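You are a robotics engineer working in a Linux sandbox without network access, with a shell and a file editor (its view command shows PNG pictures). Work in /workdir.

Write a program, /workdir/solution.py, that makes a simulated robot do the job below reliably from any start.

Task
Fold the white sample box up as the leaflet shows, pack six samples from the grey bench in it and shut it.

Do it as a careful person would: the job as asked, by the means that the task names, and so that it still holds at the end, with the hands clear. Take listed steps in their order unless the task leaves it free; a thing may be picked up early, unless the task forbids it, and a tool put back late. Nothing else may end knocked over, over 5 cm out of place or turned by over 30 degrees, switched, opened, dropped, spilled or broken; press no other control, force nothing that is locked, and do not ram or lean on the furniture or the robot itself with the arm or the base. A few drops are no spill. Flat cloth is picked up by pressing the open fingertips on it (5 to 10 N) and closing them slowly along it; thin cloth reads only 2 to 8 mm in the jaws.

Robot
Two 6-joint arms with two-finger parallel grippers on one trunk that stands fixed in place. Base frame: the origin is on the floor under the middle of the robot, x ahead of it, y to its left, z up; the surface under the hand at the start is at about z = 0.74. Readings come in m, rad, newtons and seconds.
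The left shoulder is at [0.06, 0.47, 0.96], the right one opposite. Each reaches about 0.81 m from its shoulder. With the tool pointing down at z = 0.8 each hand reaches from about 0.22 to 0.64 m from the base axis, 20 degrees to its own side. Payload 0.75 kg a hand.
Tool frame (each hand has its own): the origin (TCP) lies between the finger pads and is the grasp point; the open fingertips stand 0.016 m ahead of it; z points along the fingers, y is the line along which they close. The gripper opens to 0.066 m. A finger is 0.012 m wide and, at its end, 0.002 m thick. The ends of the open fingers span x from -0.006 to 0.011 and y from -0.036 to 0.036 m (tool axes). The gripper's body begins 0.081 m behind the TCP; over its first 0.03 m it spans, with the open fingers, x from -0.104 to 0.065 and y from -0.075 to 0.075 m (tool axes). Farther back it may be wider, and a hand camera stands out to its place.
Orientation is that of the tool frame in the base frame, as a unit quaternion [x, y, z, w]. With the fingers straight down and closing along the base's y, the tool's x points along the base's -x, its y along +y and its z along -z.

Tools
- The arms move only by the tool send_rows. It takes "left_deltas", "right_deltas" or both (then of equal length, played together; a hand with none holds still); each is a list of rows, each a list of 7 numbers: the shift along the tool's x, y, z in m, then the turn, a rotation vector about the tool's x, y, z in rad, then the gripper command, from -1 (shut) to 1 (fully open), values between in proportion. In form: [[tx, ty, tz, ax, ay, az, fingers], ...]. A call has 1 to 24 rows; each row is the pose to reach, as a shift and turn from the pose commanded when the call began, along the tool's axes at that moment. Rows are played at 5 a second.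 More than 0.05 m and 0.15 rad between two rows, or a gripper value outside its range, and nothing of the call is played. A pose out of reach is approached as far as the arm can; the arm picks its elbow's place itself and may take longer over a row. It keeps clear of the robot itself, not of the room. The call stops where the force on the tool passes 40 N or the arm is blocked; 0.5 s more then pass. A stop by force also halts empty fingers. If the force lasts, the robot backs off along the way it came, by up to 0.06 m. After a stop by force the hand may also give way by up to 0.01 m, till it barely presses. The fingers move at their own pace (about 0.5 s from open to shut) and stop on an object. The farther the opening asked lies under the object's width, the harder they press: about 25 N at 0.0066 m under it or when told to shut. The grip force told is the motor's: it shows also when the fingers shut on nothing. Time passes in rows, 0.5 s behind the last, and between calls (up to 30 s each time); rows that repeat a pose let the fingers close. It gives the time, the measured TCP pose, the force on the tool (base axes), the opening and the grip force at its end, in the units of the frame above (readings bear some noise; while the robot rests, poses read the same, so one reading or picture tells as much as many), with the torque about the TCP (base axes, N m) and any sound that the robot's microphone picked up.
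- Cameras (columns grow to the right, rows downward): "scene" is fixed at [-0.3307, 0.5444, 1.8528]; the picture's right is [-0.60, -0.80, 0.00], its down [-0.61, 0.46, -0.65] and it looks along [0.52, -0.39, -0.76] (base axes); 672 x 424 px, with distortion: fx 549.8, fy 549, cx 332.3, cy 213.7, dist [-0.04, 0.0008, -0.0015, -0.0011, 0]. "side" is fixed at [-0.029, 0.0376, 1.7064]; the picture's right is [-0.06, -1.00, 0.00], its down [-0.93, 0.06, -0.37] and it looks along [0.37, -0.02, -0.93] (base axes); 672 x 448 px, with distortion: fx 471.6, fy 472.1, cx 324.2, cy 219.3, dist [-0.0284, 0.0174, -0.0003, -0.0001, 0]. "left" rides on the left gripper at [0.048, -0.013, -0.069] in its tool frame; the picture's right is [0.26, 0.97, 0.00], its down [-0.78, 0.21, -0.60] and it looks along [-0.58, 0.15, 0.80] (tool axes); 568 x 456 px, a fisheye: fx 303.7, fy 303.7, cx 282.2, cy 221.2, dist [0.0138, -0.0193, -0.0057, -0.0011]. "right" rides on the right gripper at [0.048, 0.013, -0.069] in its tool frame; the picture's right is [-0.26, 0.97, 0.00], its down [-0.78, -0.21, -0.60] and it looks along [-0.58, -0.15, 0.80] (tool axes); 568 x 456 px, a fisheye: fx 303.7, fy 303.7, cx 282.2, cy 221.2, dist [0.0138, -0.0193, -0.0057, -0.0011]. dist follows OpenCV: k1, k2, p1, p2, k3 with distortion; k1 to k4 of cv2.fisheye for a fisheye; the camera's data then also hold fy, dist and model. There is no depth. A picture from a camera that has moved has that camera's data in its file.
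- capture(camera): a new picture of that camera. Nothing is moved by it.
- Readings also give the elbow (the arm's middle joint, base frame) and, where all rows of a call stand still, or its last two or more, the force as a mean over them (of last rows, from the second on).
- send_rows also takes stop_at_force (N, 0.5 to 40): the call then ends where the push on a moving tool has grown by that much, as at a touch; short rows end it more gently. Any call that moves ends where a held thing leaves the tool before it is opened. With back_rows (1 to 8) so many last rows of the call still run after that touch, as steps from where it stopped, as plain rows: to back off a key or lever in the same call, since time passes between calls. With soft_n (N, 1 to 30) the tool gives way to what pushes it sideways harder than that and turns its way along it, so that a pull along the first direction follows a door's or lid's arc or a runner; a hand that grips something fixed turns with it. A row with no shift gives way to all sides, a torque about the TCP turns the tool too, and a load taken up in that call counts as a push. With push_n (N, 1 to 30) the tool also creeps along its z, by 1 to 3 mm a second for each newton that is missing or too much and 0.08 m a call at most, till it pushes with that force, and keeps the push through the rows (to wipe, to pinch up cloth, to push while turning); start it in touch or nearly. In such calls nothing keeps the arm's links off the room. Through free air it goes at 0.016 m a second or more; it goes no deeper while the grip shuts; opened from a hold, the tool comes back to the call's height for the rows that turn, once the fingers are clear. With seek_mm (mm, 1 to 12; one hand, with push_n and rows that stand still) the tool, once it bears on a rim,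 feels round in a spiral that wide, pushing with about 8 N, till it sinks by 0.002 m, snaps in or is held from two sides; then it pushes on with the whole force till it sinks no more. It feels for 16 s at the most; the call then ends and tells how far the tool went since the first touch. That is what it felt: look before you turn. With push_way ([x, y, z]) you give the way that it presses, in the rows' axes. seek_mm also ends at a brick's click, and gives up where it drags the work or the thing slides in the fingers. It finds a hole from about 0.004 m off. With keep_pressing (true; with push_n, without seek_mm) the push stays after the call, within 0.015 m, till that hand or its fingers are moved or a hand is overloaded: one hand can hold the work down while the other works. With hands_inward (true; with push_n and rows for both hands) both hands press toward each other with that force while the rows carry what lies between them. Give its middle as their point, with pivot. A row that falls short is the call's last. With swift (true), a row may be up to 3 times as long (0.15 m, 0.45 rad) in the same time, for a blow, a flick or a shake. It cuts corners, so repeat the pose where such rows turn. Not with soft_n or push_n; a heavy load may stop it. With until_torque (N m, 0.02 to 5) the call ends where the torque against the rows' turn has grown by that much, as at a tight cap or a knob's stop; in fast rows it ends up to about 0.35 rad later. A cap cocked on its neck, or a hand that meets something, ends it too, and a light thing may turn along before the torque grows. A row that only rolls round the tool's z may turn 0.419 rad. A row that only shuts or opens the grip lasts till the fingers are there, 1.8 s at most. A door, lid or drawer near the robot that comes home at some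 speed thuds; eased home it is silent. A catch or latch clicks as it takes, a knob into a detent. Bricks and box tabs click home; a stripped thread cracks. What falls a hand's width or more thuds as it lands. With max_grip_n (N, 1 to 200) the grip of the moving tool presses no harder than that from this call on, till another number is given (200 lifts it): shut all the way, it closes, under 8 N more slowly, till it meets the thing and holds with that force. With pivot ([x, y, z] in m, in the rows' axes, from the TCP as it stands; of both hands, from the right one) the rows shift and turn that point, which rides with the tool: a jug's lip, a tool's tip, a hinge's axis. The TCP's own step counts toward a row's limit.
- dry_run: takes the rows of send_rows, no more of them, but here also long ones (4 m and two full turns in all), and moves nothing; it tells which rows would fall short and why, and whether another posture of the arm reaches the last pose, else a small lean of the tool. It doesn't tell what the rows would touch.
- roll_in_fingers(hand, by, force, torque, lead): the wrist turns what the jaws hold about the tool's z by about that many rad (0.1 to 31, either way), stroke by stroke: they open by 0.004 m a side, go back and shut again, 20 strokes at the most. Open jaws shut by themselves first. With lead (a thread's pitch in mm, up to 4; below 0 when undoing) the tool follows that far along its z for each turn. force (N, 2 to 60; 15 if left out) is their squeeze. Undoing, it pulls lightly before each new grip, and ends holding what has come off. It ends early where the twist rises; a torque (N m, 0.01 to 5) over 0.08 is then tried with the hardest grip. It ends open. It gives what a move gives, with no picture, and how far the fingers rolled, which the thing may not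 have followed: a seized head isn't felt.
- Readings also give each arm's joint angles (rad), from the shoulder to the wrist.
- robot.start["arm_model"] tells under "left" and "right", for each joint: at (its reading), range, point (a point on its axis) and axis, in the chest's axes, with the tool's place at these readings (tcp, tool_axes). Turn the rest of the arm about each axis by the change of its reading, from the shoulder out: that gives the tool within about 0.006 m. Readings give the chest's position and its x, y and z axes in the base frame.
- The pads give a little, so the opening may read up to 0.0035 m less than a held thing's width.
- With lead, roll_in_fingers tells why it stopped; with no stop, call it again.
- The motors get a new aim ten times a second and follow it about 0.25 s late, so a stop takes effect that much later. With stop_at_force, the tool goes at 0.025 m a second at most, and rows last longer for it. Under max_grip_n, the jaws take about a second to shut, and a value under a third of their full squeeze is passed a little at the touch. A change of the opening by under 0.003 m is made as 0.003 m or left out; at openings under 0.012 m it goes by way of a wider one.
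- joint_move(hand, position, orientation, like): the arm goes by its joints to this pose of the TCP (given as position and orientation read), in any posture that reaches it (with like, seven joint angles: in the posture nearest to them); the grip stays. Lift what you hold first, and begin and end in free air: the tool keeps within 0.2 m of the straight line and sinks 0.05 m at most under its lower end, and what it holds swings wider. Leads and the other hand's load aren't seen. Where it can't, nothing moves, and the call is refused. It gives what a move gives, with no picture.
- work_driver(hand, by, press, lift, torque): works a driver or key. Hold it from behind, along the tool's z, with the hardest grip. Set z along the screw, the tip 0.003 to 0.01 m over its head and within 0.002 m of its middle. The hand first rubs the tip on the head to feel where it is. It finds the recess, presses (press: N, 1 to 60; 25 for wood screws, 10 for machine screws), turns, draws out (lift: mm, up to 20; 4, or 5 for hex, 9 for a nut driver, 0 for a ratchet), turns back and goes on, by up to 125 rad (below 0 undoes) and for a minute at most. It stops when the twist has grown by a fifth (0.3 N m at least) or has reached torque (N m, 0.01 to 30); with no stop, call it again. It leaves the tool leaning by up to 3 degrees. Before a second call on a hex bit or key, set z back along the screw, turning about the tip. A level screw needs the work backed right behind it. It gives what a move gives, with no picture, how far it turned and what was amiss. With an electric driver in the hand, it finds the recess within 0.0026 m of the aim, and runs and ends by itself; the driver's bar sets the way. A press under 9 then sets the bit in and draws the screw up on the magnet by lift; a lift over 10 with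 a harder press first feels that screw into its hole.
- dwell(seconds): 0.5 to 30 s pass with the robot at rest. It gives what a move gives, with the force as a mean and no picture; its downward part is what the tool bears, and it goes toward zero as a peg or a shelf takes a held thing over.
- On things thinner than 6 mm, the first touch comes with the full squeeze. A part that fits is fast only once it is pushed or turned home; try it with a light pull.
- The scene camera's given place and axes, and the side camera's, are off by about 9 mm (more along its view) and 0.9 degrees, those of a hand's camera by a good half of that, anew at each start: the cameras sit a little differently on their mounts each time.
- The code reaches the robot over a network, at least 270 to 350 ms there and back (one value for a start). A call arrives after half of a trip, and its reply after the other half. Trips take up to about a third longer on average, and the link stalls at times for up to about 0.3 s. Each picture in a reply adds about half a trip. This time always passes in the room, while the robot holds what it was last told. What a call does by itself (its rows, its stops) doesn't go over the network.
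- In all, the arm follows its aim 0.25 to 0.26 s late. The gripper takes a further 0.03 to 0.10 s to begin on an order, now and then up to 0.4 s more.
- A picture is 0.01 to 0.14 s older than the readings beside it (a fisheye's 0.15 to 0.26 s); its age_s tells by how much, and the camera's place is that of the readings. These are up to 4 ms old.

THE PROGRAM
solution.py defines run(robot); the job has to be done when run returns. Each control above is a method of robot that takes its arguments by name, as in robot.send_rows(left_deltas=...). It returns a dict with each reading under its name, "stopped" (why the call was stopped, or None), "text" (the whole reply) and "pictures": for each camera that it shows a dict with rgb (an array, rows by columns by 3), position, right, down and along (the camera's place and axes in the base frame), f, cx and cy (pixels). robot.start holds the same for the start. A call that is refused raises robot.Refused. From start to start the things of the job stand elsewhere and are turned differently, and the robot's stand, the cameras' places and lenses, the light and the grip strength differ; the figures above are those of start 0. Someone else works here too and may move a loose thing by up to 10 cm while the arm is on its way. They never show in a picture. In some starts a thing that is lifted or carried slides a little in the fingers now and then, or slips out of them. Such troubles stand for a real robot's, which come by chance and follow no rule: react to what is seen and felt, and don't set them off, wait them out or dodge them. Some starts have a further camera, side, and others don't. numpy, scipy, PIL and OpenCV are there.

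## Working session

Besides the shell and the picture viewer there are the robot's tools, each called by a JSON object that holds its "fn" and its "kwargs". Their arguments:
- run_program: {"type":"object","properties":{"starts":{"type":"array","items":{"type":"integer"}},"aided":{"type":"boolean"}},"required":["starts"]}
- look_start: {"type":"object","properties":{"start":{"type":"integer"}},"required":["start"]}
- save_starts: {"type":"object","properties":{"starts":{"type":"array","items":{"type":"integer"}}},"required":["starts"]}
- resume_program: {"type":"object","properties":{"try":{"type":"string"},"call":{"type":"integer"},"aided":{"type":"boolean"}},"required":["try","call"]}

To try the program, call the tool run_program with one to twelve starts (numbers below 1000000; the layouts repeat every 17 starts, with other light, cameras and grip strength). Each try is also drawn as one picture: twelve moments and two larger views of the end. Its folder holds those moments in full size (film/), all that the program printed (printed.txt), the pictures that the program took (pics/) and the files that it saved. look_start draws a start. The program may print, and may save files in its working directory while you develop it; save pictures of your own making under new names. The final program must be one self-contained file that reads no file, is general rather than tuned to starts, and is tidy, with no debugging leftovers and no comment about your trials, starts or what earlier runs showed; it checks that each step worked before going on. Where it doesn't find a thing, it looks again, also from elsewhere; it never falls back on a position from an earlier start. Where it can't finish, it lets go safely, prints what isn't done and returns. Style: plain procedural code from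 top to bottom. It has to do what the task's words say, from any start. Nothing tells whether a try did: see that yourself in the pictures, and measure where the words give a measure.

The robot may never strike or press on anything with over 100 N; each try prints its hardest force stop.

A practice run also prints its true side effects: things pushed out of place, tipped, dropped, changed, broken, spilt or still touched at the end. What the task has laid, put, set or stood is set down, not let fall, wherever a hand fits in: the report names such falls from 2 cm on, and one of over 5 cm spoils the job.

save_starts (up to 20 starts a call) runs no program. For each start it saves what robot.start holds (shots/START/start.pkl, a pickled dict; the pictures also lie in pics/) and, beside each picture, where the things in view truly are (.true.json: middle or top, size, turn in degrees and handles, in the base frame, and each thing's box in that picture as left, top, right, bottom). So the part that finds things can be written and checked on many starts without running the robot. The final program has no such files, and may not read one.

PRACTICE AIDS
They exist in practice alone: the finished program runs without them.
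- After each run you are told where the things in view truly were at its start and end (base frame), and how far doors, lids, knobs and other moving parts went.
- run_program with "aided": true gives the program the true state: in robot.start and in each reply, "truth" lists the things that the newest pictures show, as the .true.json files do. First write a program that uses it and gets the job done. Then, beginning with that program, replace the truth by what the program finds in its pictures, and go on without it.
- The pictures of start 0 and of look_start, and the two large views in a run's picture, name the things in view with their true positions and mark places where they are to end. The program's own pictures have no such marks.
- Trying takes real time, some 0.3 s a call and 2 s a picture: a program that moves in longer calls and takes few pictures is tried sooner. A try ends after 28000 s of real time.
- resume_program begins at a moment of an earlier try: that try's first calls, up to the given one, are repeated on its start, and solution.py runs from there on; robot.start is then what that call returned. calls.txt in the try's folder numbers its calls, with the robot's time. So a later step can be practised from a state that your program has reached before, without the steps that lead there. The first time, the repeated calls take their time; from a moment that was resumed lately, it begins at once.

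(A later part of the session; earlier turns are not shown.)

```bash
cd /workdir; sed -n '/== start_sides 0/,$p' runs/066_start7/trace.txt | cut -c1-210
```

```text
163 == start_sides 0
178 #95 slide:14 box 429,123,2 |l 61,162,27 lag -1,-0,-1 w66.0 g0 F0,1,-5 |r 26,-71,30 lag -2,2,-1 w65.8 g0 F9,10,-5
186 #99 look left shift_box:12 err -1,-2,-0.5  0.1s
193 #101 slide:14 box 413,135,2 |l -18,58,27 lag -0,0,-2 w66.0 g0 F-1,1,-5
196 #104 look left shift_box:12 err -1,-3,-0.7  0.1s
204 #108 look right pin:10 err 1,-1,-0.7  0.1s
208 #109 pin:11  |r -98,11,4 lag -5,1,-2 w0.0 g26 F6,13,20
212 #110 travel<rub_up box 413,134,2 |l 119,63,33 lag 1,3,0 w55.9 g0 F1,-1,2
212 #112 look left rub_up:17 err -0,2,-0.6  0.1s
214 #113 rub_up:19  |l 118,61,9 lag -0,1,1 w55.9 g0 F2,-2,3
220 #117 rub_up:22  |l 118,61,3 lag 0,1,0 w55.9 g0 F-3,2,7
221 #118 rub_up:23  |l 117,61,3 lag -0,1,0 w51.3 g3 F13,-3,5
223 #119 rub_up:25  |l 117,62,4 lag -1,2,0 w51.3 g4 F2,3,20
226 #120 rub_up:26 box 410,134,3 t13 fw=2 ls=13 bw=4 rs=3 |l 110,63,54 lag -1,3,-0 w47.6 g3 F18,-6,-3
228 #121 rub_up:28 box 390,133,2 t39 ls=39 bw=12 rs=5 |l 62,63,146 lag -1,3,-1 w47.6 g2 F13,-7,1
231 #122 rub_up:29 box 412,134,3 t3 ls=3 bw=0 rs=0 |l 118,63,14 lag 0,3,3 w44.4 g3 F-7,7,3
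232 #123 rub_up:31 box 411,134,3 t3 |l 116,60,30 lag -2,-0,-0 w66.0 g0 F-1,0,-3
234 #124 unpin:3 box 412,135,3 ls=11 |r -94,11,23 lag -1,1,-3 w0.0 g26 F7,13,-6
245 #128 look left start_sides:9 err -1,0,-0.8  0.7s
245 start_sides SETBACK the near side stayed flat
249 #129 let_go:6  |l -9,-1,201 lag -1,2,0 w66.0 g0 F-10,12,-3
250 #130 let_go:6  |r -104,-507,239 lag -2,-1,-1 w0.0 g26 F5,1,-0
259 #141 look left run:3 err -1,0,-0.8  0.8s
259 == start_sides 1
265 #144 look left pin:10 err -1,0,-0.8  0.1s
268 #145 pin:11  |l 91,22,5 lag -2,2,-0 w0.0 g25 F-4,-0,24
272 #148 look right rub_up:17 err -1,-0,-1.0  0.1s
275 #149 rub_up:19  |r -117,-56,9 lag -0,0,-1 w55.9 g0 F-5,-8,3
276 #150 rub_up:22  |r -117,-55,6 lag 0,1,1 w55.9 g0 F-4,-7,2
278 #151 rub_up:23  |r -114,-54,7 lag 3,2,2 w47.6 g3 F-2,4,-2
281 #152 rub_up:26 box 414,134,3 t9 ls=38 bw=3 rs=9 |r -108,-56,62 lag 1,0,-1 w26.7 g3 F-3,4,-4
284 #153 rub_up:28 box 436,135,5 t43 bw=13 rs=43 |r -50,-56,163 lag 3,-0,-3 w3.0 g20 F-11,-10,-0
287 #154 rub_up:29 box 409,133,5 lfe=-2 ls=75 bw=0 rs=7 |r -102,-55,21 lag 15,1,8 w5.1 g5 F-1,1,7
288 #155 rub_up:31 box 409,133,5 t2 ls=38 |r -117,-56,29 lag 0,-0,-4 w65.8 g0 F4,6,-4
293 #156 travel<withdraw box 409,133,5 t1 |r -100,-504,241 lag -1,2,1 w65.8 g0 F7,2,2
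295 #157 unpin:3 box 409,133,5 rs=13 |l 96,22,26 lag 2,2,1 w0.0 g26 F4,-2,-4
299 #160 look left start_sides:18 err 1,1,-0.9 ls99/38 FIX 0.8s
299 start_sides ok (1 fixes)
299 == fold_sides 0
308 #164 look right pin:10 err 0,0,-0.4  0.1s
312 #165 pin:11  |r 2,-67,4 lag 2,-2,-2 w59.6 g0 F2,4,23
316 #168 look left press_over:13 err 0,0,-0.4  0.1s
322 #169 press_over:16 box 409,132,5 rs=91 |l 72,42,36 lag -5,2,-1 w50.6 g2 F14,-5,-2
325 #170 press_over:17 box 408,132,5 fw=1 rs=134 |l 48,42,27 lag -0,2,-0 w50.6 g1 F12,-5,-1
329 #171 press_over:18  rfe=-40 rs=150 rbe=-40 |l 42,42,19 lag 4,2,7 w50.6 g2 F9,-1,24
334 #172 press_over:19  rfe=-79 rs=161 rbe=-79 |l 39,42,14 lag 1,2,2 w50.8 g3 F8,-1,22
336 #173 press_over:20  rfe=-43 rs=94 rbe=-43 |l 80,42,37 lag 0,2,1 w49.9 g0 F-9,7,2
338 #174 press_over:21  |l 80,41,75 lag -0,1,-2 w49.9 g0 F-1,1,-4
340 #177 look left press_over:13 err 0,1,-0.1 rs90/94 FIX 0.1s
346 #178 press_over:16  ls=90 |l -71,39,35 lag 4,-1,-0 w50.6 g2 F-11,6,-0
349 #179 press_over:17  ls=132 |l -48,40,27 lag 0,-0,-0 w50.4 g1 F-8,5,6
352 #180 press_over:18  lfe=-76 ls=161 lbe=-76 |l -38,39,14 lag 1,-1,2 w50.6 g3 F-9,5,24
357 #181 press_over:19  lfe=-79 lbe=-79 |l -38,39,14 lag 1,-1,2 w50.8 g3 F-8,3,24
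360 #182 press_over:20  lfe=-44 ls=94 lbe=-44 |l -81,41,33 lag -1,1,-2 w49.9 g0 F5,-7,-4
362 #183 press_over:21  |l -79,41,73 lag 0,1,-2 w49.9 g0 F-1,2,-5
363 #184 unpin:3  |r 2,-66,25 lag 1,-2,-2 w59.8 g0 F11,9,-5
374 #188 look left fold_sides:7 err 0,0,-0.2  0.1s
374 fold_sides ok (1 fixes)
374 == fold_front_ears 0
390 #192 slide:14 box 423,-47,-1 |l 10,-17,27 lag 2,1,-1 w66.0 g0 F-1,1,-4 |r -14,-253,27 lag 0,-0,-1 w65.8 g0 F-0,-0,-5
397 #196 look left shift_box:12 err 0,-0,0.2  0.1s
404 #198 slide:14 box 406,-50,0 |l -17,39,28 lag 1,-2,-1 w66.0 g0 F1,-2,-6
407 #201 look left shift_box:12 err -0,1,-0.4  0.1s
414 #203 slide:14 box 423,-51,0 |l 18,44,29 lag 1,-1,-1 w66.0 g0 F2,-2,-5
417 #206 look left shift_box:12 err -0,-0,-0.0  0.1s
425 #208 slide:14 box 407,-45,0 |l -18,49,26 lag -1,-0,-3 w66.0 g0 F0,-0,-4
427 #211 look left shift_box:12 err -1,1,0.1  0.1s
433 #214 look left pin:10 err -0,0,0.2  0.1s
436 #215 pin:11  |l -1,47,5 lag -1,2,-1 w60.0 g0 F1,-3,29
440 #218 look right sweep_ear:12 err 0,1,0.1  0.1s
446 #219 sweep_ear:15  lfe=63 ls=92 |r -35,-106,13 lag 1,0,-0 w49.9 g0 F-5,-5,4
450 #220 sweep_ear:16  lfe=149 ls=90 |r -38,-47,13 lag -2,0,-0 w49.7 g0 F-5,-6,3
452 #221 sweep_ear:17  lfe=78 ls=88 |r -29,-95,53 lag 1,1,0 w49.7 g0 F-0,1,-4
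455 #224 look right sweep_ear:12 err -1,-1,0.1  0.1s
460 #225 sweep_ear:15  rfe=57 rs=86 |r 37,-108,13 lag -1,1,-0 w49.7 g0 F9,3,-6
464 #226 sweep_ear:16  rfe=143 rs=84 |r 39,-50,14 lag 4,-2,1 w49.7 g0 F-8,-7,3
466 #227 sweep_ear:17  rfe=75 |r 30,-95,52 lag 1,1,-0 w49.7 g0 F1,1,-4
470 #230 look right fold_front_ears:5 err -1,1,0.2  1.2s
470 fold_front_ears ok
470 == fold_front 0
475 #233 look right rub_up:17 err -1,1,0.1  0.1s
477 #234 rub_up:19  |r -0,-151,8 lag -0,1,0 w55.7 g0 F1,2,2
482 #238 rub_up:22  |r 0,-151,3 lag 0,1,-0 w55.4 g0 F-5,-2,6
484 #239 rub_up:23  |r 1,-151,3 lag 1,1,0 w48.1 g3 F-5,-9,1
486 #240 rub_up:25  |r 1,-155,2 lag 1,-3,-1 w39.8 g3 F1,-8,25
489 #241 rub_up:26  fw=7 wt=5 iw=4 |r 1,-153,19 lag 1,-3,-1 w40.0 g3 F-4,-11,-2
491 #242 rub_up:28 box 407,-44,0 fw=1 wt=-0 iw=-0 |r -6,-119,52 lag -6,14,0 w29.9 g0 F-6,-8,2
494 #243 rub_up:29  |r -2,-139,10 lag -2,13,4 w0.0 g0 F2,2,1
496 #244 rub_up:31  |r -1,-153,25 lag -1,-1,-1 w66.0 g0 F1,-0,-4
499 #247 look right fold_front:6 err -0,0,0.2  0.1s
499 fold_front SETBACK the front wall stayed flat
502 #248 let_go:6 box 407,-45,0 |l 0,75,43 lag 0,-1,-2 w60.0 g0 F7,-7,-6
504 #249 let_go:6  |r -10,-106,202 lag 0,-1,-0 w66.0 g0 F-9,-8,-3
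519 #261 look left run:3 err -1,1,0.1  3.6s
519 == fold_front 1
528 #264 look left pin:10 err -1,1,0.0  0.1s
531 #265 pin:11 box 407,-44,0 |l 0,46,5 lag 0,1,-1 w60.0 g0 F0,-2,27
534 #268 look right rub_up:17 err -1,-0,0.1  0.1s
537 #269 rub_up:19  |r 0,-152,7 lag 0,-0,-1 w55.9 g0 F1,0,3
542 #273 rub_up:22  |r 0,-152,3 lag 0,-0,-0 w56.1 g0 F-5,-3,6
544 #274 rub_up:23  |r 0,-150,3 lag 0,1,-0 w48.3 g4 F-2,-8,2
546 #275 rub_up:25  |r 1,-155,2 lag 1,-3,-1 w39.8 g2 F-2,-8,26
548 #276 rub_up:26  fw=8 wt=6 iw=6 |r 1,-151,22 lag 1,-2,-0 w40.3 g4 F-9,-13,1
551 #277 rub_up:28 box 407,-43,0 fw=29 wt=14 iw=12 ls=86 |r 1,-131,55 lag 1,-0,-0 w40.3 g4 F-9,-15,5
554 #278 rub_up:29  fw=6 wt=-2 iw=-2 |r 1,-153,7 lag 1,-2,1 w40.3 g3 F3,-5,2
555 #279 rub_up:31  fw=7 |r -3,-154,22 lag -3,-3,-4 w66.0 g0 F-2,-1,-5
558 #282 look right fold_front:6 err -1,0,0.2  0.1s
563 #285 look right roll_front:14 err -0,0,0.2  0.1s
568 #286 roll_front:18 box 407,-43,1 fw=32 wt=11 iw=10 |r 0,-151,57 lag 0,-2,0 w0.0 g26 F-2,-5,-4
577 #288 roll_front:19  fw=91 lfe=90 wt=85 iw=7 ls=90 rfe=90 rs=90 |r 0,-63,45 lag 0,4,20 w33.8 g5 F-6,-3,33
578 ## stopped in row 3 (right hand): the force on the tool passed its limit at 41 N (the readings are from after the stop); the commanded pose is now the measured one
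578 #289 latch:11  lfe=94 wt=87 rfe=94 |r 1,-64,45 lag 0,0,0 w29.9 g4 F4,5,3
578 fold_front SETBACK stopped in row 3 (right hand): the force on the tool passed its limit at 41 N (the reading
580 #290 let_go:6 box 407,-42,1 lfe=90 rfe=90 |l -1,79,41 lag -1,1,-3 w60.0 g0 F6,-7,-6
584 #291 let_go:6 box 407,-3,0 fw=51 lfe=87 wt=49 iw=1 rfe=87 |r 1,-65,91 lag -0,-3,-3 w44.2 g0 F-1,1,-5
602 #307 look left run:3 FAILED err 2,89,16.0 rs84/90 FIX 3.6s
602 == fold_front 2
615 #309 slide:14 box 417,-58,0 fw=49 |l 9,-14,27 lag -1,-0,-3 w66.0 g0 F-1,1,-5
617 #312 look left shift_box:12 err 0,0,-0.5 wt-0/49 FIX 0.1s
622 #315 look left pin:10 err 0,0,-0.5 fw6/49 rfe75/87 FIX 0.1s
626 #316 pin:11  |l 1,46,5 lag 1,1,-1 w59.8 g0 F9,-8,26
628 #319 look right roll_front:14 err 0,0,-0.3  0.1s
634 #320 roll_front:18  fw=69 wt=60 |r -1,-86,67 lag -1,6,0 w12.4 g0 F-1,-0,3
639 #321 roll_front:19  fw=90 lfe=90 wt=98 iw=26 rfe=90 |r 2,-66,28 lag 2,1,3 w33.4 g1 F1,1,9
641 #322 latch:11  iw=51 |r 5,-69,16 lag 5,1,8 w29.0 g5 F-8,-13,10
643 #323 latch:12 box 417,-57,0 wt=70 iw=110 |r 6,-77,18 lag 6,1,5 w8.7 g34 F9,4,1
645 #324 latch:16  wt=79 iw=100 |r -1,-78,14 lag -1,0,-1 w25.3 g0 F7,7,-4
647 #325 latch:17  |r -1,-77,75 lag -1,1,-1 w25.3 g0 F1,3,-4
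651 #328 look right pin:10 err 0,-0,-0.2  0.1s
654 ## heard: click, click
654 #329 pin:11  wt=92 iw=87 |r -1,-76,46 lag -1,0,-2 w59.8 g0 F5,6,25
656 #330 unpin:3  |l 0,45,23 lag 1,1,-4 w60.0 g0 F8,-7,-7
656 fold_front ok (2 fixes)
656 == fold_back_ears 0
664 #334 look left sweep_ear:12 err 0,0,-0.0  0.1s
667 ## stopped in row 6 (left hand): the force on the tool passed its limit at 41 N (the readings are from after the stop); the commanded pose is now the measured one
667 #335 sweep_ear:15 box 418,-60,0 ls=92 lbe=-61 |l -124,80,44 lag 0,0,0 w49.9 g0 F1,0,1
667 fold_back_ears SETBACK stopped in row 6 (left hand): the force on the tool passed its limit at 41 N (the readings
670 #336 let_go:6  lbe=-44 |l -125,102,86 lag -1,-1,-2 w49.9 g0 F4,-6,-5
672 #337 let_go:6  |r -0,-80,94 lag -0,-1,-3 w60.3 g0 F0,1,-5
691 #353 look left run:3 err 0,-1,-0.4 lbe2/-44 FIX 1.4s
691 == fold_back_ears 1
701 #357 look right pin:10 err 0,-0,-0.4  0.1s
704 #358 pin:11  |r -1,-78,47 lag -1,-2,-1 w60.0 g0 F4,4,25
708 #359 travel<sweep_ear box 418,-61,0 |l -129,87,62 lag -1,2,1 w49.9 g0 F0,-1,3
708 #361 look left sweep_ear:12 err 0,1,-0.3  0.1s
711 ## stopped in row 6 (left hand): the force on the tool passed its limit at 40 N (the readings are from after the stop); the commanded pose is now the measured one
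711 #362 sweep_ear:15 box 419,-63,-1 lbe=-64 |l -126,82,44 lag 0,0,0 w49.7 g0 F-1,2,3
711 fold_back_ears SETBACK stopped in row 6 (left hand): the force on the tool passed its limit at 40 N (the readings
713 #363 let_go:6  lbe=-44 |l -129,103,85 lag -2,-2,-3 w49.9 g0 F5,-6,-5
716 #364 let_go:6  |r -2,-81,94 lag -2,-1,-3 w60.3 g0 F-1,-1,-5
734 #380 look left run:3 err 0,-0,0.4 lbe2/-44 FIX 1.4s
734 == fold_back_ears 2
744 #384 look right pin:10 err -0,0,0.3  0.1s
748 #385 pin:11  |r -2,-76,47 lag -2,-0,-1 w59.8 g0 F4,4,24
752 #388 look left sweep_ear:12 err -0,0,0.4  0.1s
755 ## stopped in row 6 (left hand): the force on the tool passed its limit at 40 N (the readings are from after the stop); the commanded pose is now the measured one
755 #389 sweep_ear:15 box 421,-68,-1 lbe=-62 |l -125,81,43 lag 0,0,0 w49.9 g0 F-1,3,2
755 fold_back_ears SETBACK stopped in row 6 (left hand): the force on the tool passed its limit at 40 N (the readings
```

```bash
cd /workdir && for s in 2 14 8; do echo "=========== $s"; sed -n '/== fold_front 0/,$p' runs/066_start$s/trace.txt | cut -c1-170 | grep -v "rub_up:19\|SETBACK" | head -52; done
```

```text
=========== 2
458 == fold_front 0
463 #206 look right rub_up:17 err -0,1,-0.5  0.1s
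471 #211 rub_up:22  |r 1,-152,4 lag 1,-0,1 w55.9 g0 F-1,-1,5
473 #212 rub_up:23  |r 1,-150,5 lag 1,2,2 w48.9 g4 F-7,-10,1
475 #213 rub_up:25  |r 0,-155,2 lag 0,-3,-1 w38.0 g3 F2,-6,22
478 #214 rub_up:26  fw=7 wt=6 iw=5 |r 1,-154,20 lag 1,-4,-1 w36.7 g4 F-4,-13,-3
480 #215 rub_up:28 box 424,-56,0 fw=24 wt=15 iw=14 |r 2,-136,51 lag 2,-2,-1 w36.7 g4 F-8,-15,5
483 #216 rub_up:29  fw=2 wt=0 iw=-2 |r 1,-155,5 lag 1,-3,-1 w36.9 g5 F1,-7,4
485 #217 rub_up:31  fw=5 |r -1,-154,24 lag -1,-3,-2 w65.8 g0 F-0,-1,-4
488 #220 look right fold_front:6 err -1,0,-0.4  0.1s
493 #223 look right roll_front:14 err -1,0,-0.4  0.1s
498 #224 roll_front:18  fw=25 wt=17 iw=13 |r 0,-153,54 lag 0,-3,-2 w0.0 g18 F-2,-7,-3
507 #226 roll_front:19  ls=90 lfe=90 fw=91 wt=86 iw=5 rs=90 rfe=90 |r 1,-61,46 lag 1,6,21 w34.6 g4 F-2,1,32
508 ## stopped in row 4 (right hand): the force on the tool passed its limit at 40 N (the readings are from after the stop); the commanded pose is now the measured one
508 #227 latch:11 box 424,-55,0 lfe=96 wt=87 iw=6 rfe=96 |r 1,-62,46 lag 0,0,0 w30.7 g4 F4,4,5
511 #228 let_go:6  lfe=90 rfe=90 |l -2,81,40 lag -1,1,-4 w60.1 g0 F7,-7,-5
514 #229 let_go:6 box 422,-3,0 lfe=87 fw=51 wt=49 iw=2 rfe=87 |r -0,-62,92 lag -1,-2,-4 w46.8 g0 F0,-2,-6
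534 #245 look left run:3 err -2,1,-1.0 lfe78/87 wt3/48 FIX 3.9s
534 == fold_front 1
547 #247 travel<slide  fw=48 |r -1,-43,29 lag -1,2,1 w65.8 g0 F1,1,3
552 #248 slide:14 box 416,-65,-1 fw=42 wt=43 |l -10,124,26 lag -0,-0,-2 w66.0 g0 F-1,1,-6 |r -6,-111,28 lag 2,-0,-0 w65.8 g0 F-0,-1,-5
559 #252 look left shift_box:12 err -0,2,0.2  0.1s
564 #255 look left pin:10 err -0,2,0.2 fw4/42 rfe78/86 FIX 0.1s
568 #256 pin:11  |l 1,47,5 lag 1,2,-1 w59.8 g0 F-3,3,28
571 #259 look right roll_front:14 err -0,-0,0.5  0.1s
575 #260 roll_front:18  wt=55 |r -2,-110,70 lag -2,5,-0 w0.0 g18 F-6,-7,2
583 #262 roll_front:19  lfe=90 fw=91 wt=98 iw=28 rfe=90 |r 1,-65,28 lag 1,2,3 w33.5 g0 F2,2,10
586 #263 latch:11  iw=51 |r 4,-66,15 lag 4,3,7 w29.4 g4 F-1,-5,10
588 #264 latch:12  fw=89 wt=96 iw=62 |r 4,-71,19 lag 4,7,5 w19.0 g23 F10,8,-3
589 ## stopped in row 3 (left hand): the force on the tool passed its limit at 40 N (the readings are from after the stop); the commanded pose is now the measured one
589 #265 latch:11  iw=48 |r 2,-67,19 lag 0,0,0 w29.4 g1 F6,8,-1
592 #266 let_go:6  |l -1,80,41 lag -1,-0,-4 w60.1 g0 F7,-8,-6
594 #267 let_go:6 box 415,-71,-1 t8 wt=91 |r 0,-70,67 lag -2,-3,-2 w29.1 g3 F-0,-0,-5
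603 #271 travel<withdraw box 415,-73,-1 t11 wt=90 |r 1,-69,87 lag -1,-2,-3 w29.1 g2 F-0,0,-5
607 #273 travel<withdraw box 328,-338,0 t35 fw=84 wt=82 iw=46 |r -82,-314,239 lag 1,1,-1 w29.4 g3 F6,4,1
617 #281 travel<run box 327,-339,0 t35 |l -80,194,128 lag -4,-1,0 w66.0 g0 F-1,-4,3
617 #283 look left run:3 FAILED err 35,-49,0.0 fw104/84 wt47/82 iw2/45 FIX 3.7s
617 == fold_front 2
625 ## heard: thud
625 ## stopped in row 8 (right hand): the held thing left the tool; the commanded pose is now the measured one
626 #285 travel<slide box 334,-380,4 t4 lfe=87 wt=56 iw=31 lf=2 |l -1,191,28 lag -1,1,-3 w66.0 g0 F-3,9,5
631 #288 travel<slide box 334,-380,4 t3 fw=50 rfe=87 |r 1,-44,28 lag 1,1,-1 w65.8 g0 F1,2,4
633 ## stopped in row 4 (right hand): the force on the tool passed its limit at 49 N (the readings are from after the stop); the commanded pose is now the measured one
633 #289 slide:14 box 334,-380,4 t1 bw=-4 lf=4 |l -1,192,12 lag 0,0,0 w66.0 g0 F0,0,-2 |r 1,-46,22 lag 0,0,0 w65.8 g0 F1,1,8
=========== 14
556 == fold_front 0
561 #257 look right rub_up:17 err 1,0,0.0  0.1s
569 #262 rub_up:22  |r -3,-151,3 lag -3,1,0 w56.0 g0 F-1,-0,9
570 #263 rub_up:23  |r -1,-149,4 lag -1,3,1 w51.4 g4 F-4,-9,3
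572 #264 rub_up:25 box 426,-55,-1 |r -1,-151,2 lag -1,0,-1 w47.6 g2 F-1,-6,26
575 #265 rub_up:26  fw=8 wt=5 iw=4 |r -1,-149,20 lag -1,0,-1 w46.0 g3 F-6,-11,-1
578 #266 rub_up:28 box 427,-55,-1 fw=0 wt=-0 iw=-0 |r -6,-117,51 lag -6,16,-1 w30.0 g0 F-8,-7,2
580 #267 rub_up:29  |r -1,-138,10 lag -1,14,5 w0.5 g0 F3,3,-0
582 #268 rub_up:31 box 426,-55,-1 |r -1,-151,26 lag -1,0,-0 w66.0 g0 F5,4,-4
585 #271 look right fold_front:6 err 1,0,0.2  0.1s
589 #272 let_go:6  |l 1,76,42 lag -1,-0,-2 w59.9 g0 F7,-8,-5
591 #273 let_go:6  |r -12,-106,204 lag -0,0,1 w66.0 g0 F-10,-8,-3
607 #285 look left run:3 err 1,2,0.2  3.5s
607 == fold_front 1
616 #288 look left pin:10 err 0,2,0.2  0.1s
619 #289 pin:11  |l 1,45,6 lag 1,0,-1 w59.8 g0 F2,-4,24
622 #292 look right rub_up:17 err 1,1,0.2  0.1s
630 #297 rub_up:22 box 426,-54,-1 |r 2,-151,4 lag 2,1,1 w55.9 g0 F-2,-2,6
632 #298 rub_up:23  |r 2,-150,4 lag 2,2,1 w50.2 g3 F0,-5,1
634 #299 rub_up:25  |r 2,-154,2 lag 2,-2,-1 w40.9 g3 F2,-6,24
636 #300 rub_up:26  fw=8 wt=6 iw=5 |r 2,-151,22 lag 2,-2,0 w41.0 g3 F-7,-12,1
639 #301 rub_up:28 box 426,-53,-1 fw=1 wt=-0 iw=-0 |r -6,-117,54 lag -6,14,-1 w25.6 g0 F-7,-8,1
642 #302 rub_up:29  |r -2,-139,9 lag -2,12,3 w0.0 g7 F4,3,0
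643 #303 rub_up:31  |r -2,-153,23 lag -2,-2,-2 w66.0 g0 F-1,0,-4
646 #306 look right fold_front:6 err 1,0,0.4  0.1s
650 #307 let_go:6  |l -2,76,42 lag -2,-0,-3 w59.9 g0 F7,-7,-6
652 #308 let_go:6  |r -12,-106,203 lag 0,0,0 w66.0 g0 F-10,-9,-2
668 #320 look left run:3 err 1,1,0.4  3.8s
668 == fold_front 2
677 #323 look left pin:10 err 1,1,0.4  0.1s
680 #324 pin:11  |l 0,45,6 lag 0,0,-1 w59.8 g0 F-1,-1,28
683 #327 look right rub_up:17 err 1,1,0.4  0.1s
688 #329 rub_up:22  |r -1,-152,4 lag -1,-0,1 w56.0 g0 F2,1,9
689 #330 rub_up:23  |r -0,-150,4 lag -0,2,1 w50.5 g3 F-4,-8,1
691 #331 rub_up:25  |r -0,-152,3 lag -0,-1,-0 w45.2 g2 F-1,-8,28
694 #332 rub_up:26  fw=9 wt=7 iw=6 |r 0,-149,24 lag 0,-1,1 w43.4 g3 F-9,-12,2
697 #333 rub_up:28 box 426,-52,-1 rs=83 ls=86 fw=33 wt=13 iw=11 |r 1,-126,58 lag 1,1,-0 w43.4 g3 F-8,-14,5
699 #334 rub_up:29 box 427,-52,0 fw=5 wt=-3 iw=-3 |r 0,-152,6 lag 0,-0,-0 w43.7 g4 F2,-4,2
701 #335 rub_up:31  fw=8 wt=-1 iw=-1 |r -3,-152,23 lag -3,-1,-3 w65.6 g0 F-0,1,-5
704 #338 look right fold_front:6 err -0,0,-0.5  0.1s
709 #341 look right roll_front:14 err -0,0,-0.4  0.1s
714 #342 roll_front:18  fw=36 wt=10 iw=9 rfe=76 |r -0,-149,57 lag -0,1,1 w0.0 g16 F-1,-5,-5
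723 #344 roll_front:19  rs=90 ls=90 fw=88 wt=98 lfe=90 iw=31 rfe=90 |r 0,-66,27 lag 0,1,2 w33.2 g0 F-0,-0,8
725 ## stopped in row 5 (right hand): the held thing left the tool; the commanded pose is now the measured one
725 #346 latch:11  fw=90 iw=54 |r 4,-68,14 lag 4,2,6 w28.7 g4 F3,3,1
=========== 8
476 == fold_front 0
481 #227 look right rub_up:17 err 0,0,0.0  0.1s
489 #232 rub_up:22  |r -0,-152,4 lag -0,-1,1 w55.4 g0 F-1,-1,6
490 #233 rub_up:23  |r -0,-149,5 lag -0,3,2 w50.6 g4 F-7,-11,2
492 #234 rub_up:25  |r -1,-153,3 lag -1,-1,-0 w44.0 g3 F-2,-8,28
495 #235 rub_up:26  fw=7 wt=5 iw=4 |r -0,-152,19 lag -0,-3,-1 w40.0 g3 F-4,-10,-2
497 #236 rub_up:28 box 424,-53,-1 fw=26 wt=13 iw=12 |r 0,-134,51 lag 0,-0,-0 w40.0 g3 F-8,-15,3
500 #237 rub_up:29  fw=3 wt=-2 iw=-2 |r 0,-153,4 lag 0,-2,-2 w40.0 g4 F6,-4,-2
502 #238 rub_up:31  fw=6 |r -3,-153,26 lag -3,-1,-0 w66.0 g0 F-0,0,-5
505 #241 look right fold_front:6 err 0,0,0.2  0.1s
510 #244 look right roll_front:14 err -0,-0,0.2  0.1s
515 #245 roll_front:18  fw=28 wt=13 iw=12 ls=86 |r -1,-153,55 lag -1,-4,-1 w0.0 g26 F-3,-7,-3
524 #247 roll_front:19  fw=91 wt=86 iw=5 lfe=90 ls=90 rfe=90 rs=90 |r 0,-61,47 lag 0,6,22 w34.1 g5 F-3,-1,35
525 ## stopped in row 4 (right hand): the force on the tool passed its limit at 40 N (the readings are from after the stop); the commanded pose is now the measured one
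525 #248 latch:11 box 425,-52,-1 wt=88 iw=6 |r 1,-61,45 lag 0,0,0 w33.7 g3 F6,7,2
527 #249 let_go:6  |l -1,78,41 lag -2,1,-5 w60.1 g0 F8,-8,-6
530 #250 let_go:6 box 425,0,-1 fw=50 wt=49 iw=2 lfe=87 rfe=87 |r 0,-61,93 lag -0,-2,-3 w45.1 g0 F-0,-1,-4
550 #266 look left run:3 FAILED err 37,1,9.0 wt-4/49 lfe78/87 rs84/90 FIX 3.8s
550 == fold_front 1
562 #268 travel<slide  fw=46 |r -2,-44,29 lag -2,1,0 w66.0 g0 F0,2,3
567 #269 slide:14 box 421,-67,0 fw=40 wt=44 |l -12,121,27 lag -1,1,-2 w66.0 g0 F-1,1,-5 |r -5,-114,28 lag 0,-0,-1 w66.0 g0 F-0,-2,-4
573 #273 look left shift_box:12 err 0,1,0.3  0.1s
579 #276 look left pin:10 err 0,1,0.3 rfe76/86 FIX 0.1s
582 #277 pin:11  |l -0,46,6 lag -0,1,-0 w59.8 g0 F-5,2,28
585 #280 look right roll_front:14 err -0,0,0.3 fw5/40 FIX 0.1s
589 #281 roll_front:18  fw=44 wt=56 |r -2,-110,69 lag -2,6,-1 w0.0 g26 F-7,-6,1
597 #283 roll_front:19  fw=91 wt=99 iw=27 lfe=90 rfe=90 |r 1,-66,28 lag 1,2,3 w33.4 g0 F2,2,8
598 ## stopped in row 1 (right hand): the held thing left the tool; the commanded pose is now the measured one
598 #285 latch:11  iw=35 |r 1,-67,25 lag 1,3,17 w32.6 g1 F2,2,2
601 #286 let_go:6  |l 15,59,99 lag 15,-17,54 w60.1 g0 F9,-8,-4
604 #287 let_go:6 box 423,-65,0 fw=52 wt=57 iw=17 lfe=87 rfe=87 |r 3,-78,74 lag 3,-15,16 w44.2 g0 F-1,0,-5
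624 #303 look left run:3 FAILED err 3,78,24.0  FIX 3.9s
624 == fold_front 2
633 #306 look left pin:10 err 0,-0,-0.1 iw1/17 FIX 0.1s
636 #307 pin:11  |l -0,46,6 lag -0,1,0 w59.6 g0 F-2,2,31
639 #310 look right roll_front:14 err -0,-0,-0.1 fw41/52 wt44/56 FIX 0.1s
644 #311 roll_front:18  fw=60 wt=65 |r -2,-85,66 lag -2,7,-1 w13.0 g0 F1,1,3
650 ## stopped in row 21 (right hand): the held thing left the tool; the commanded pose is now the measured one
650 #313 roll_front:19  fw=90 wt=97 iw=33 lfe=90 rfe=90 |r -0,-67,26 lag -0,0,0 w32.8 g1 F2,1,2
```

```bash
cd /workdir && for s in 2 14 8; do echo "=========== $s"; sed -n '/== start_sides 0/,/== fold_front 0/p' runs/066_start$s/trace.txt | grep "slide\|FIX\|rub_up:2[68]\|unpin\|sweep_ear:1[67]\|##\|press_over:20" | grep -v travel | cut -c1-130; done; grep -c . runs/066_start14/trace.txt;  sed -n '/== clear_bench 0/,/== start_sides/p' runs/066_start14/trace.txt | grep "##\|held" | cut -c1-150 | head -30
```

```text
=========== 2
185 #91 slide:14 box 416,113,30 |l -115,-41,28 lag -0,-1,-1 w66.0 g0 F1,-2,-5
208 #99 slide:14 box 420,120,3 |l 116,165,27 lag -3,-2,-1 w66.0 g0 F-0,0,-5 |r -24,-25,30 lag -0,3,-1 w66.0 g0 F8,7,-6
247 #118 rub_up:26 box 417,121,3 t13 ls=13 fw=2 bw=3 rs=3 |l 110,61,54 lag -1,1,-0 w46.8 g3 F17,-7,-3
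250 #119 rub_up:28 box 397,120,3 t39 ls=39 fw=4 bw=8 |l 61,60,146 lag -2,-0,-1 w46.8 g3 F12,-7,2
256 #122 unpin:3 box 419,122,3 ls=12 |r -94,10,22 lag -1,-0,-4 w0.0 g17 F6,9,-5
294 #140 rub_up:26 box 421,122,4 t9 ls=34 bw=3 rs=9 |r -109,-56,58 lag 2,1,-1 w34.3 g2 F-4,1,-5
297 #141 rub_up:28 box 440,123,4 t37 ls=42 bw=11 rs=37 |r -62,-55,156 lag -1,1,-2 w5.2 g3 F-9,-3,3
308 #145 unpin:3  |l 93,20,23 lag -0,0,-2 w0.0 g16 F5,-3,-5
351 #161 press_over:20  rs=94 rbe=-43 rfe=-43 |l 81,41,35 lag 1,1,0 w49.9 g0 F-10,7,2
376 #170 press_over:20  ls=94 lfe=-44 lbe=-44 |l -80,39,34 lag -0,-1,-1 w49.9 g0 F6,-7,-5
380 #172 unpin:3 box 418,120,4 |r -1,-64,24 lag -1,0,-2 w59.8 g0 F8,8,-6
407 #180 slide:14 box 423,-57,0 fw=0 |l 1,-12,27 lag 1,1,-1 w66.0 g0 F0,0,-5 |r -20,-248,29 lag -0,-1,0 w65.8 g0 F-1,-1,-5
437 #193 sweep_ear:16  ls=89 lfe=149 |r -38,-47,13 lag -3,1,0 w49.9 g0 F-5,-7,4
440 #194 sweep_ear:17  ls=87 lfe=79 |r -29,-94,53 lag 1,2,1 w49.9 g0 F1,1,-5
452 #199 sweep_ear:16  rs=88 rfe=148 |r 39,-50,15 lag 4,-2,2 w49.9 g0 F-5,-4,2
454 #200 sweep_ear:17  rs=86 rfe=78 |r 28,-95,52 lag -1,1,-1 w49.9 g0 F2,1,-5
=========== 14
248 #130 slide:14 box 401,126,-22 |l 55,-113,27 lag 1,-1,-1 w66.0 g0 F0,-1,-6
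272 #138 slide:14 box 419,127,-10 |l -61,182,25 lag -1,2,-3 w66.0 g0 F-1,0,-6 |r 45,-34,28 lag -6,0,-3 w66.0 g0 F3,9,-6
293 #145 slide:14 box 428,124,-4 |l -38,182,28 lag -1,1,-1 w66.0 g0 F-1,-0,-5 |r 21,-48,27 lag -3,1,-4 w66.0 g0 F6,11,-6
313 #152 slide:14 box 418,121,-1 |l -26,188,27 lag -0,1,-1 w66.0 g0 F-1,-1,-6 |r -4,-48,28 lag -1,-0,-3 w66.0 g0 F6,11,-7
351 #172 rub_up:26 box 414,120,0 t12 bw=4 rs=4 ls=12 fw=2 |l 110,62,54 lag -1,2,-1 w46.8 g3 F19,-7,-3
353 #173 rub_up:28 box 395,120,0 t39 bw=12 rs=6 ls=39 |l 62,61,145 lag -2,1,-1 w46.7 g3 F14,-6,0
360 #176 unpin:3 box 417,121,0 ls=11 |r -96,9,22 lag -3,0,-4 w0.0 g15 F5,11,-5
393 #191 rub_up:26 box 418,120,0 t10 bw=3 rs=10 ls=31 |r -107,-55,60 lag 3,1,0 w36.8 g2 F-4,3,-5
396 #192 rub_up:28 box 438,120,1 t39 bw=12 rs=39 ls=36 |r -59,-55,156 lag 2,1,-1 w6.2 g2 F-6,-1,1
407 #196 unpin:3 box 415,119,1 rs=12 |l 95,23,23 lag 2,4,-2 w0.0 g16 F4,-1,-5
411 #199 look left start_sides:18 err 3,1,-0.1 ls98/35 FIX 0.8s
450 #212 press_over:20  rbe=-43 rs=94 rfe=-43 |l 81,41,37 lag 1,1,-0 w49.9 g0 F-10,7,1
474 #221 press_over:20  lbe=-44 ls=94 lfe=-44 |l -82,41,34 lag -2,1,-1 w49.9 g0 F6,-5,-5
478 #223 unpin:3 box 413,119,2 |r -0,-67,22 lag -0,-2,-5 w59.9 g0 F5,3,-6
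505 #231 slide:14 box 427,-57,-1 |l 11,-9,27 lag 0,1,-2 w65.9 g0 F-0,-0,-5 |r 1,-244,25 lag -1,1,-3 w65.9 g0 F1,-0,-5
535 #244 sweep_ear:16 box 426,-56,-1 ls=89 lfe=150 |r -37,-47,13 lag -2,1,-0 w49.8 g0 F-4,-6,4
537 #245 sweep_ear:17  ls=87 lfe=78 |r -29,-95,53 lag 0,0,0 w49.9 g0 F2,1,-4
540 #248 look right sweep_ear:12 FAILED err 3,-0,0.0  FIX 0.1s
549 #250 sweep_ear:16  rs=85 rfe=142 |r 39,-49,15 lag 4,-2,2 w49.8 g0 F-8,-8,1
552 #251 sweep_ear:17  rfe=74 |r 29,-95,53 lag 0,1,-0 w49.9 g0 F-0,0,-5
=========== 8
203 #106 slide:14 box 355,108,8 |l -30,-134,27 lag 2,-1,-1 w66.0 g0 F0,-3,-4
224 #114 slide:14 box 438,127,2 |l 114,191,28 lag 1,-1,-0 w66.0 g0 F3,-0,-5 |r 77,-41,29 lag 2,-1,-2 w64.9 g0 F8,10,-6
239 #120 slide:14 box 414,120,3 |l -26,39,27 lag -0,1,-2 w66.0 g0 F-1,-0,-5
272 #139 rub_up:26 box 411,120,3 t12 fw=2 ls=12 rs=4 bw=3 |l 109,61,53 lag -2,1,-1 w47.5 g3 F17,-8,-3
275 #140 rub_up:28 box 392,119,3 t38 fw=4 ls=38 rs=6 bw=12 |l 61,61,145 lag -2,1,-1 w47.5 g2 F13,-7,0
281 #143 unpin:3 box 413,121,4 |r -94,11,24 lag -1,1,-2 w0.0 g26 F8,10,-6
317 #161 rub_up:26 box 415,121,4 t10 ls=34 rs=10 bw=3 |r -108,-56,60 lag 1,0,-2 w31.7 g2 F-5,-0,-6
320 #162 rub_up:28 box 434,122,4 t38 ls=43 rs=38 bw=12 |r -58,-55,156 lag 0,1,-3 w2.4 g25 F-11,-10,0
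331 #166 unpin:3 box 413,120,4 |l 94,21,23 lag 1,2,-2 w0.0 g26 F5,-3,-5
334 #169 look left start_sides:18 err 3,3,0.6 ls98/37 FIX 0.8s
372 #182 press_over:20  rfe=-42 rs=94 rbe=-42 |l 80,41,35 lag 0,1,-0 w49.9 g0 F-10,7,2
396 #191 press_over:20  lfe=-44 ls=94 lbe=-44 |l -81,41,35 lag -2,1,-0 w49.9 g0 F5,-7,-4
400 #193 unpin:3  |r -0,-64,24 lag 0,0,-2 w59.4 g0 F10,9,-6
427 #201 slide:14 box 424,-55,-1 |l 10,-9,28 lag 2,2,-0 w66.0 g0 F0,-2,-4 |r -12,-247,27 lag 0,-1,-1 w65.6 g0 F0,-2,-5
456 #214 sweep_ear:16  lfe=148 |r -38,-47,12 lag -3,1,-1 w49.5 g0 F-6,-7,2
458 #215 sweep_ear:17  lfe=77 ls=88 |r -29,-94,52 lag 0,1,-1 w49.5 g0 F1,0,-5
461 #218 look right sweep_ear:12 FAILED err 2,-1,-0.0  FIX 0.1sbox 424,-54,-1
470 #220 sweep_ear:16  rfe=145 rs=84 |r 39,-49,14 lag 3,-2,1 w49.5 g0 F-8,-7,3
472 #221 sweep_ear:17  rfe=76 |r 30,-95,52 lag 0,1,-1 w49.5 g0 F2,3,-4
164
71 #49 pick:9  |r 257,-340,8 lag 1,-0,-0 w45.0 g21 F6,9,5 held -5,-1,-1 t0
75 #50 travel<set_down  |r 397,-543,20 lag -1,-2,-0 w45.0 g21 F1,1,3 held -3,3,-1 t0
89 #57 pick:9  |r 37,-393,8 lag -1,-2,-0 w45.2 g21 F1,2,1 held -4,-1,-1 t0
93 #58 travel<set_down  |r 322,-569,22 lag -0,-2,2 w45.2 g21 F1,0,2 held -2,4,-1 t0
106 #64 pick:9  |r 124,-331,7 lag -1,0,-1 w45.0 g21 F1,6,6 held -6,-2,-2 t0
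111 #65 travel<set_down  |r 247,-594,20 lag 1,-1,0 w45.0 g22 F2,0,3 held -4,3,4 t2
126 #73 pick:9  |r 12,-299,9 lag -0,-0,1 w45.2 g21 F-1,-2,0 held -5,-1,-1 t0
129 ## stopped in row 5 (right hand): the held thing left the tool; the commanded pose is now the measured one
158 #90 pick:9  |r 23,-304,9 lag 2,3,1 w45.1 g20 F2,7,0 held -3,-2,-0 t0
163 #91 travel<set_down  |r 171,-619,21 lag 0,0,1 w45.1 g21 F1,2,3 held -0,3,-1 t0
180 #99 pick:9  |r 119,-247,9 lag -0,0,1 w45.0 g21 F-1,-3,-3 held -6,-4,-1 t0
183 #100 travel<set_down  |r 376,-467,21 lag 3,-2,1 w45.0 g21 F1,1,3 held 1,-3,-0 t2
228 #123 pick:9  |r 167,-227,8 lag -0,1,-0 w45.0 g22 F1,-0,5 held -5,-4,0 t0
234 #124 travel<set_down  |r 296,-492,20 lag -0,0,0 w45.0 g21 F1,0,2 held -4,3,1 t1
```

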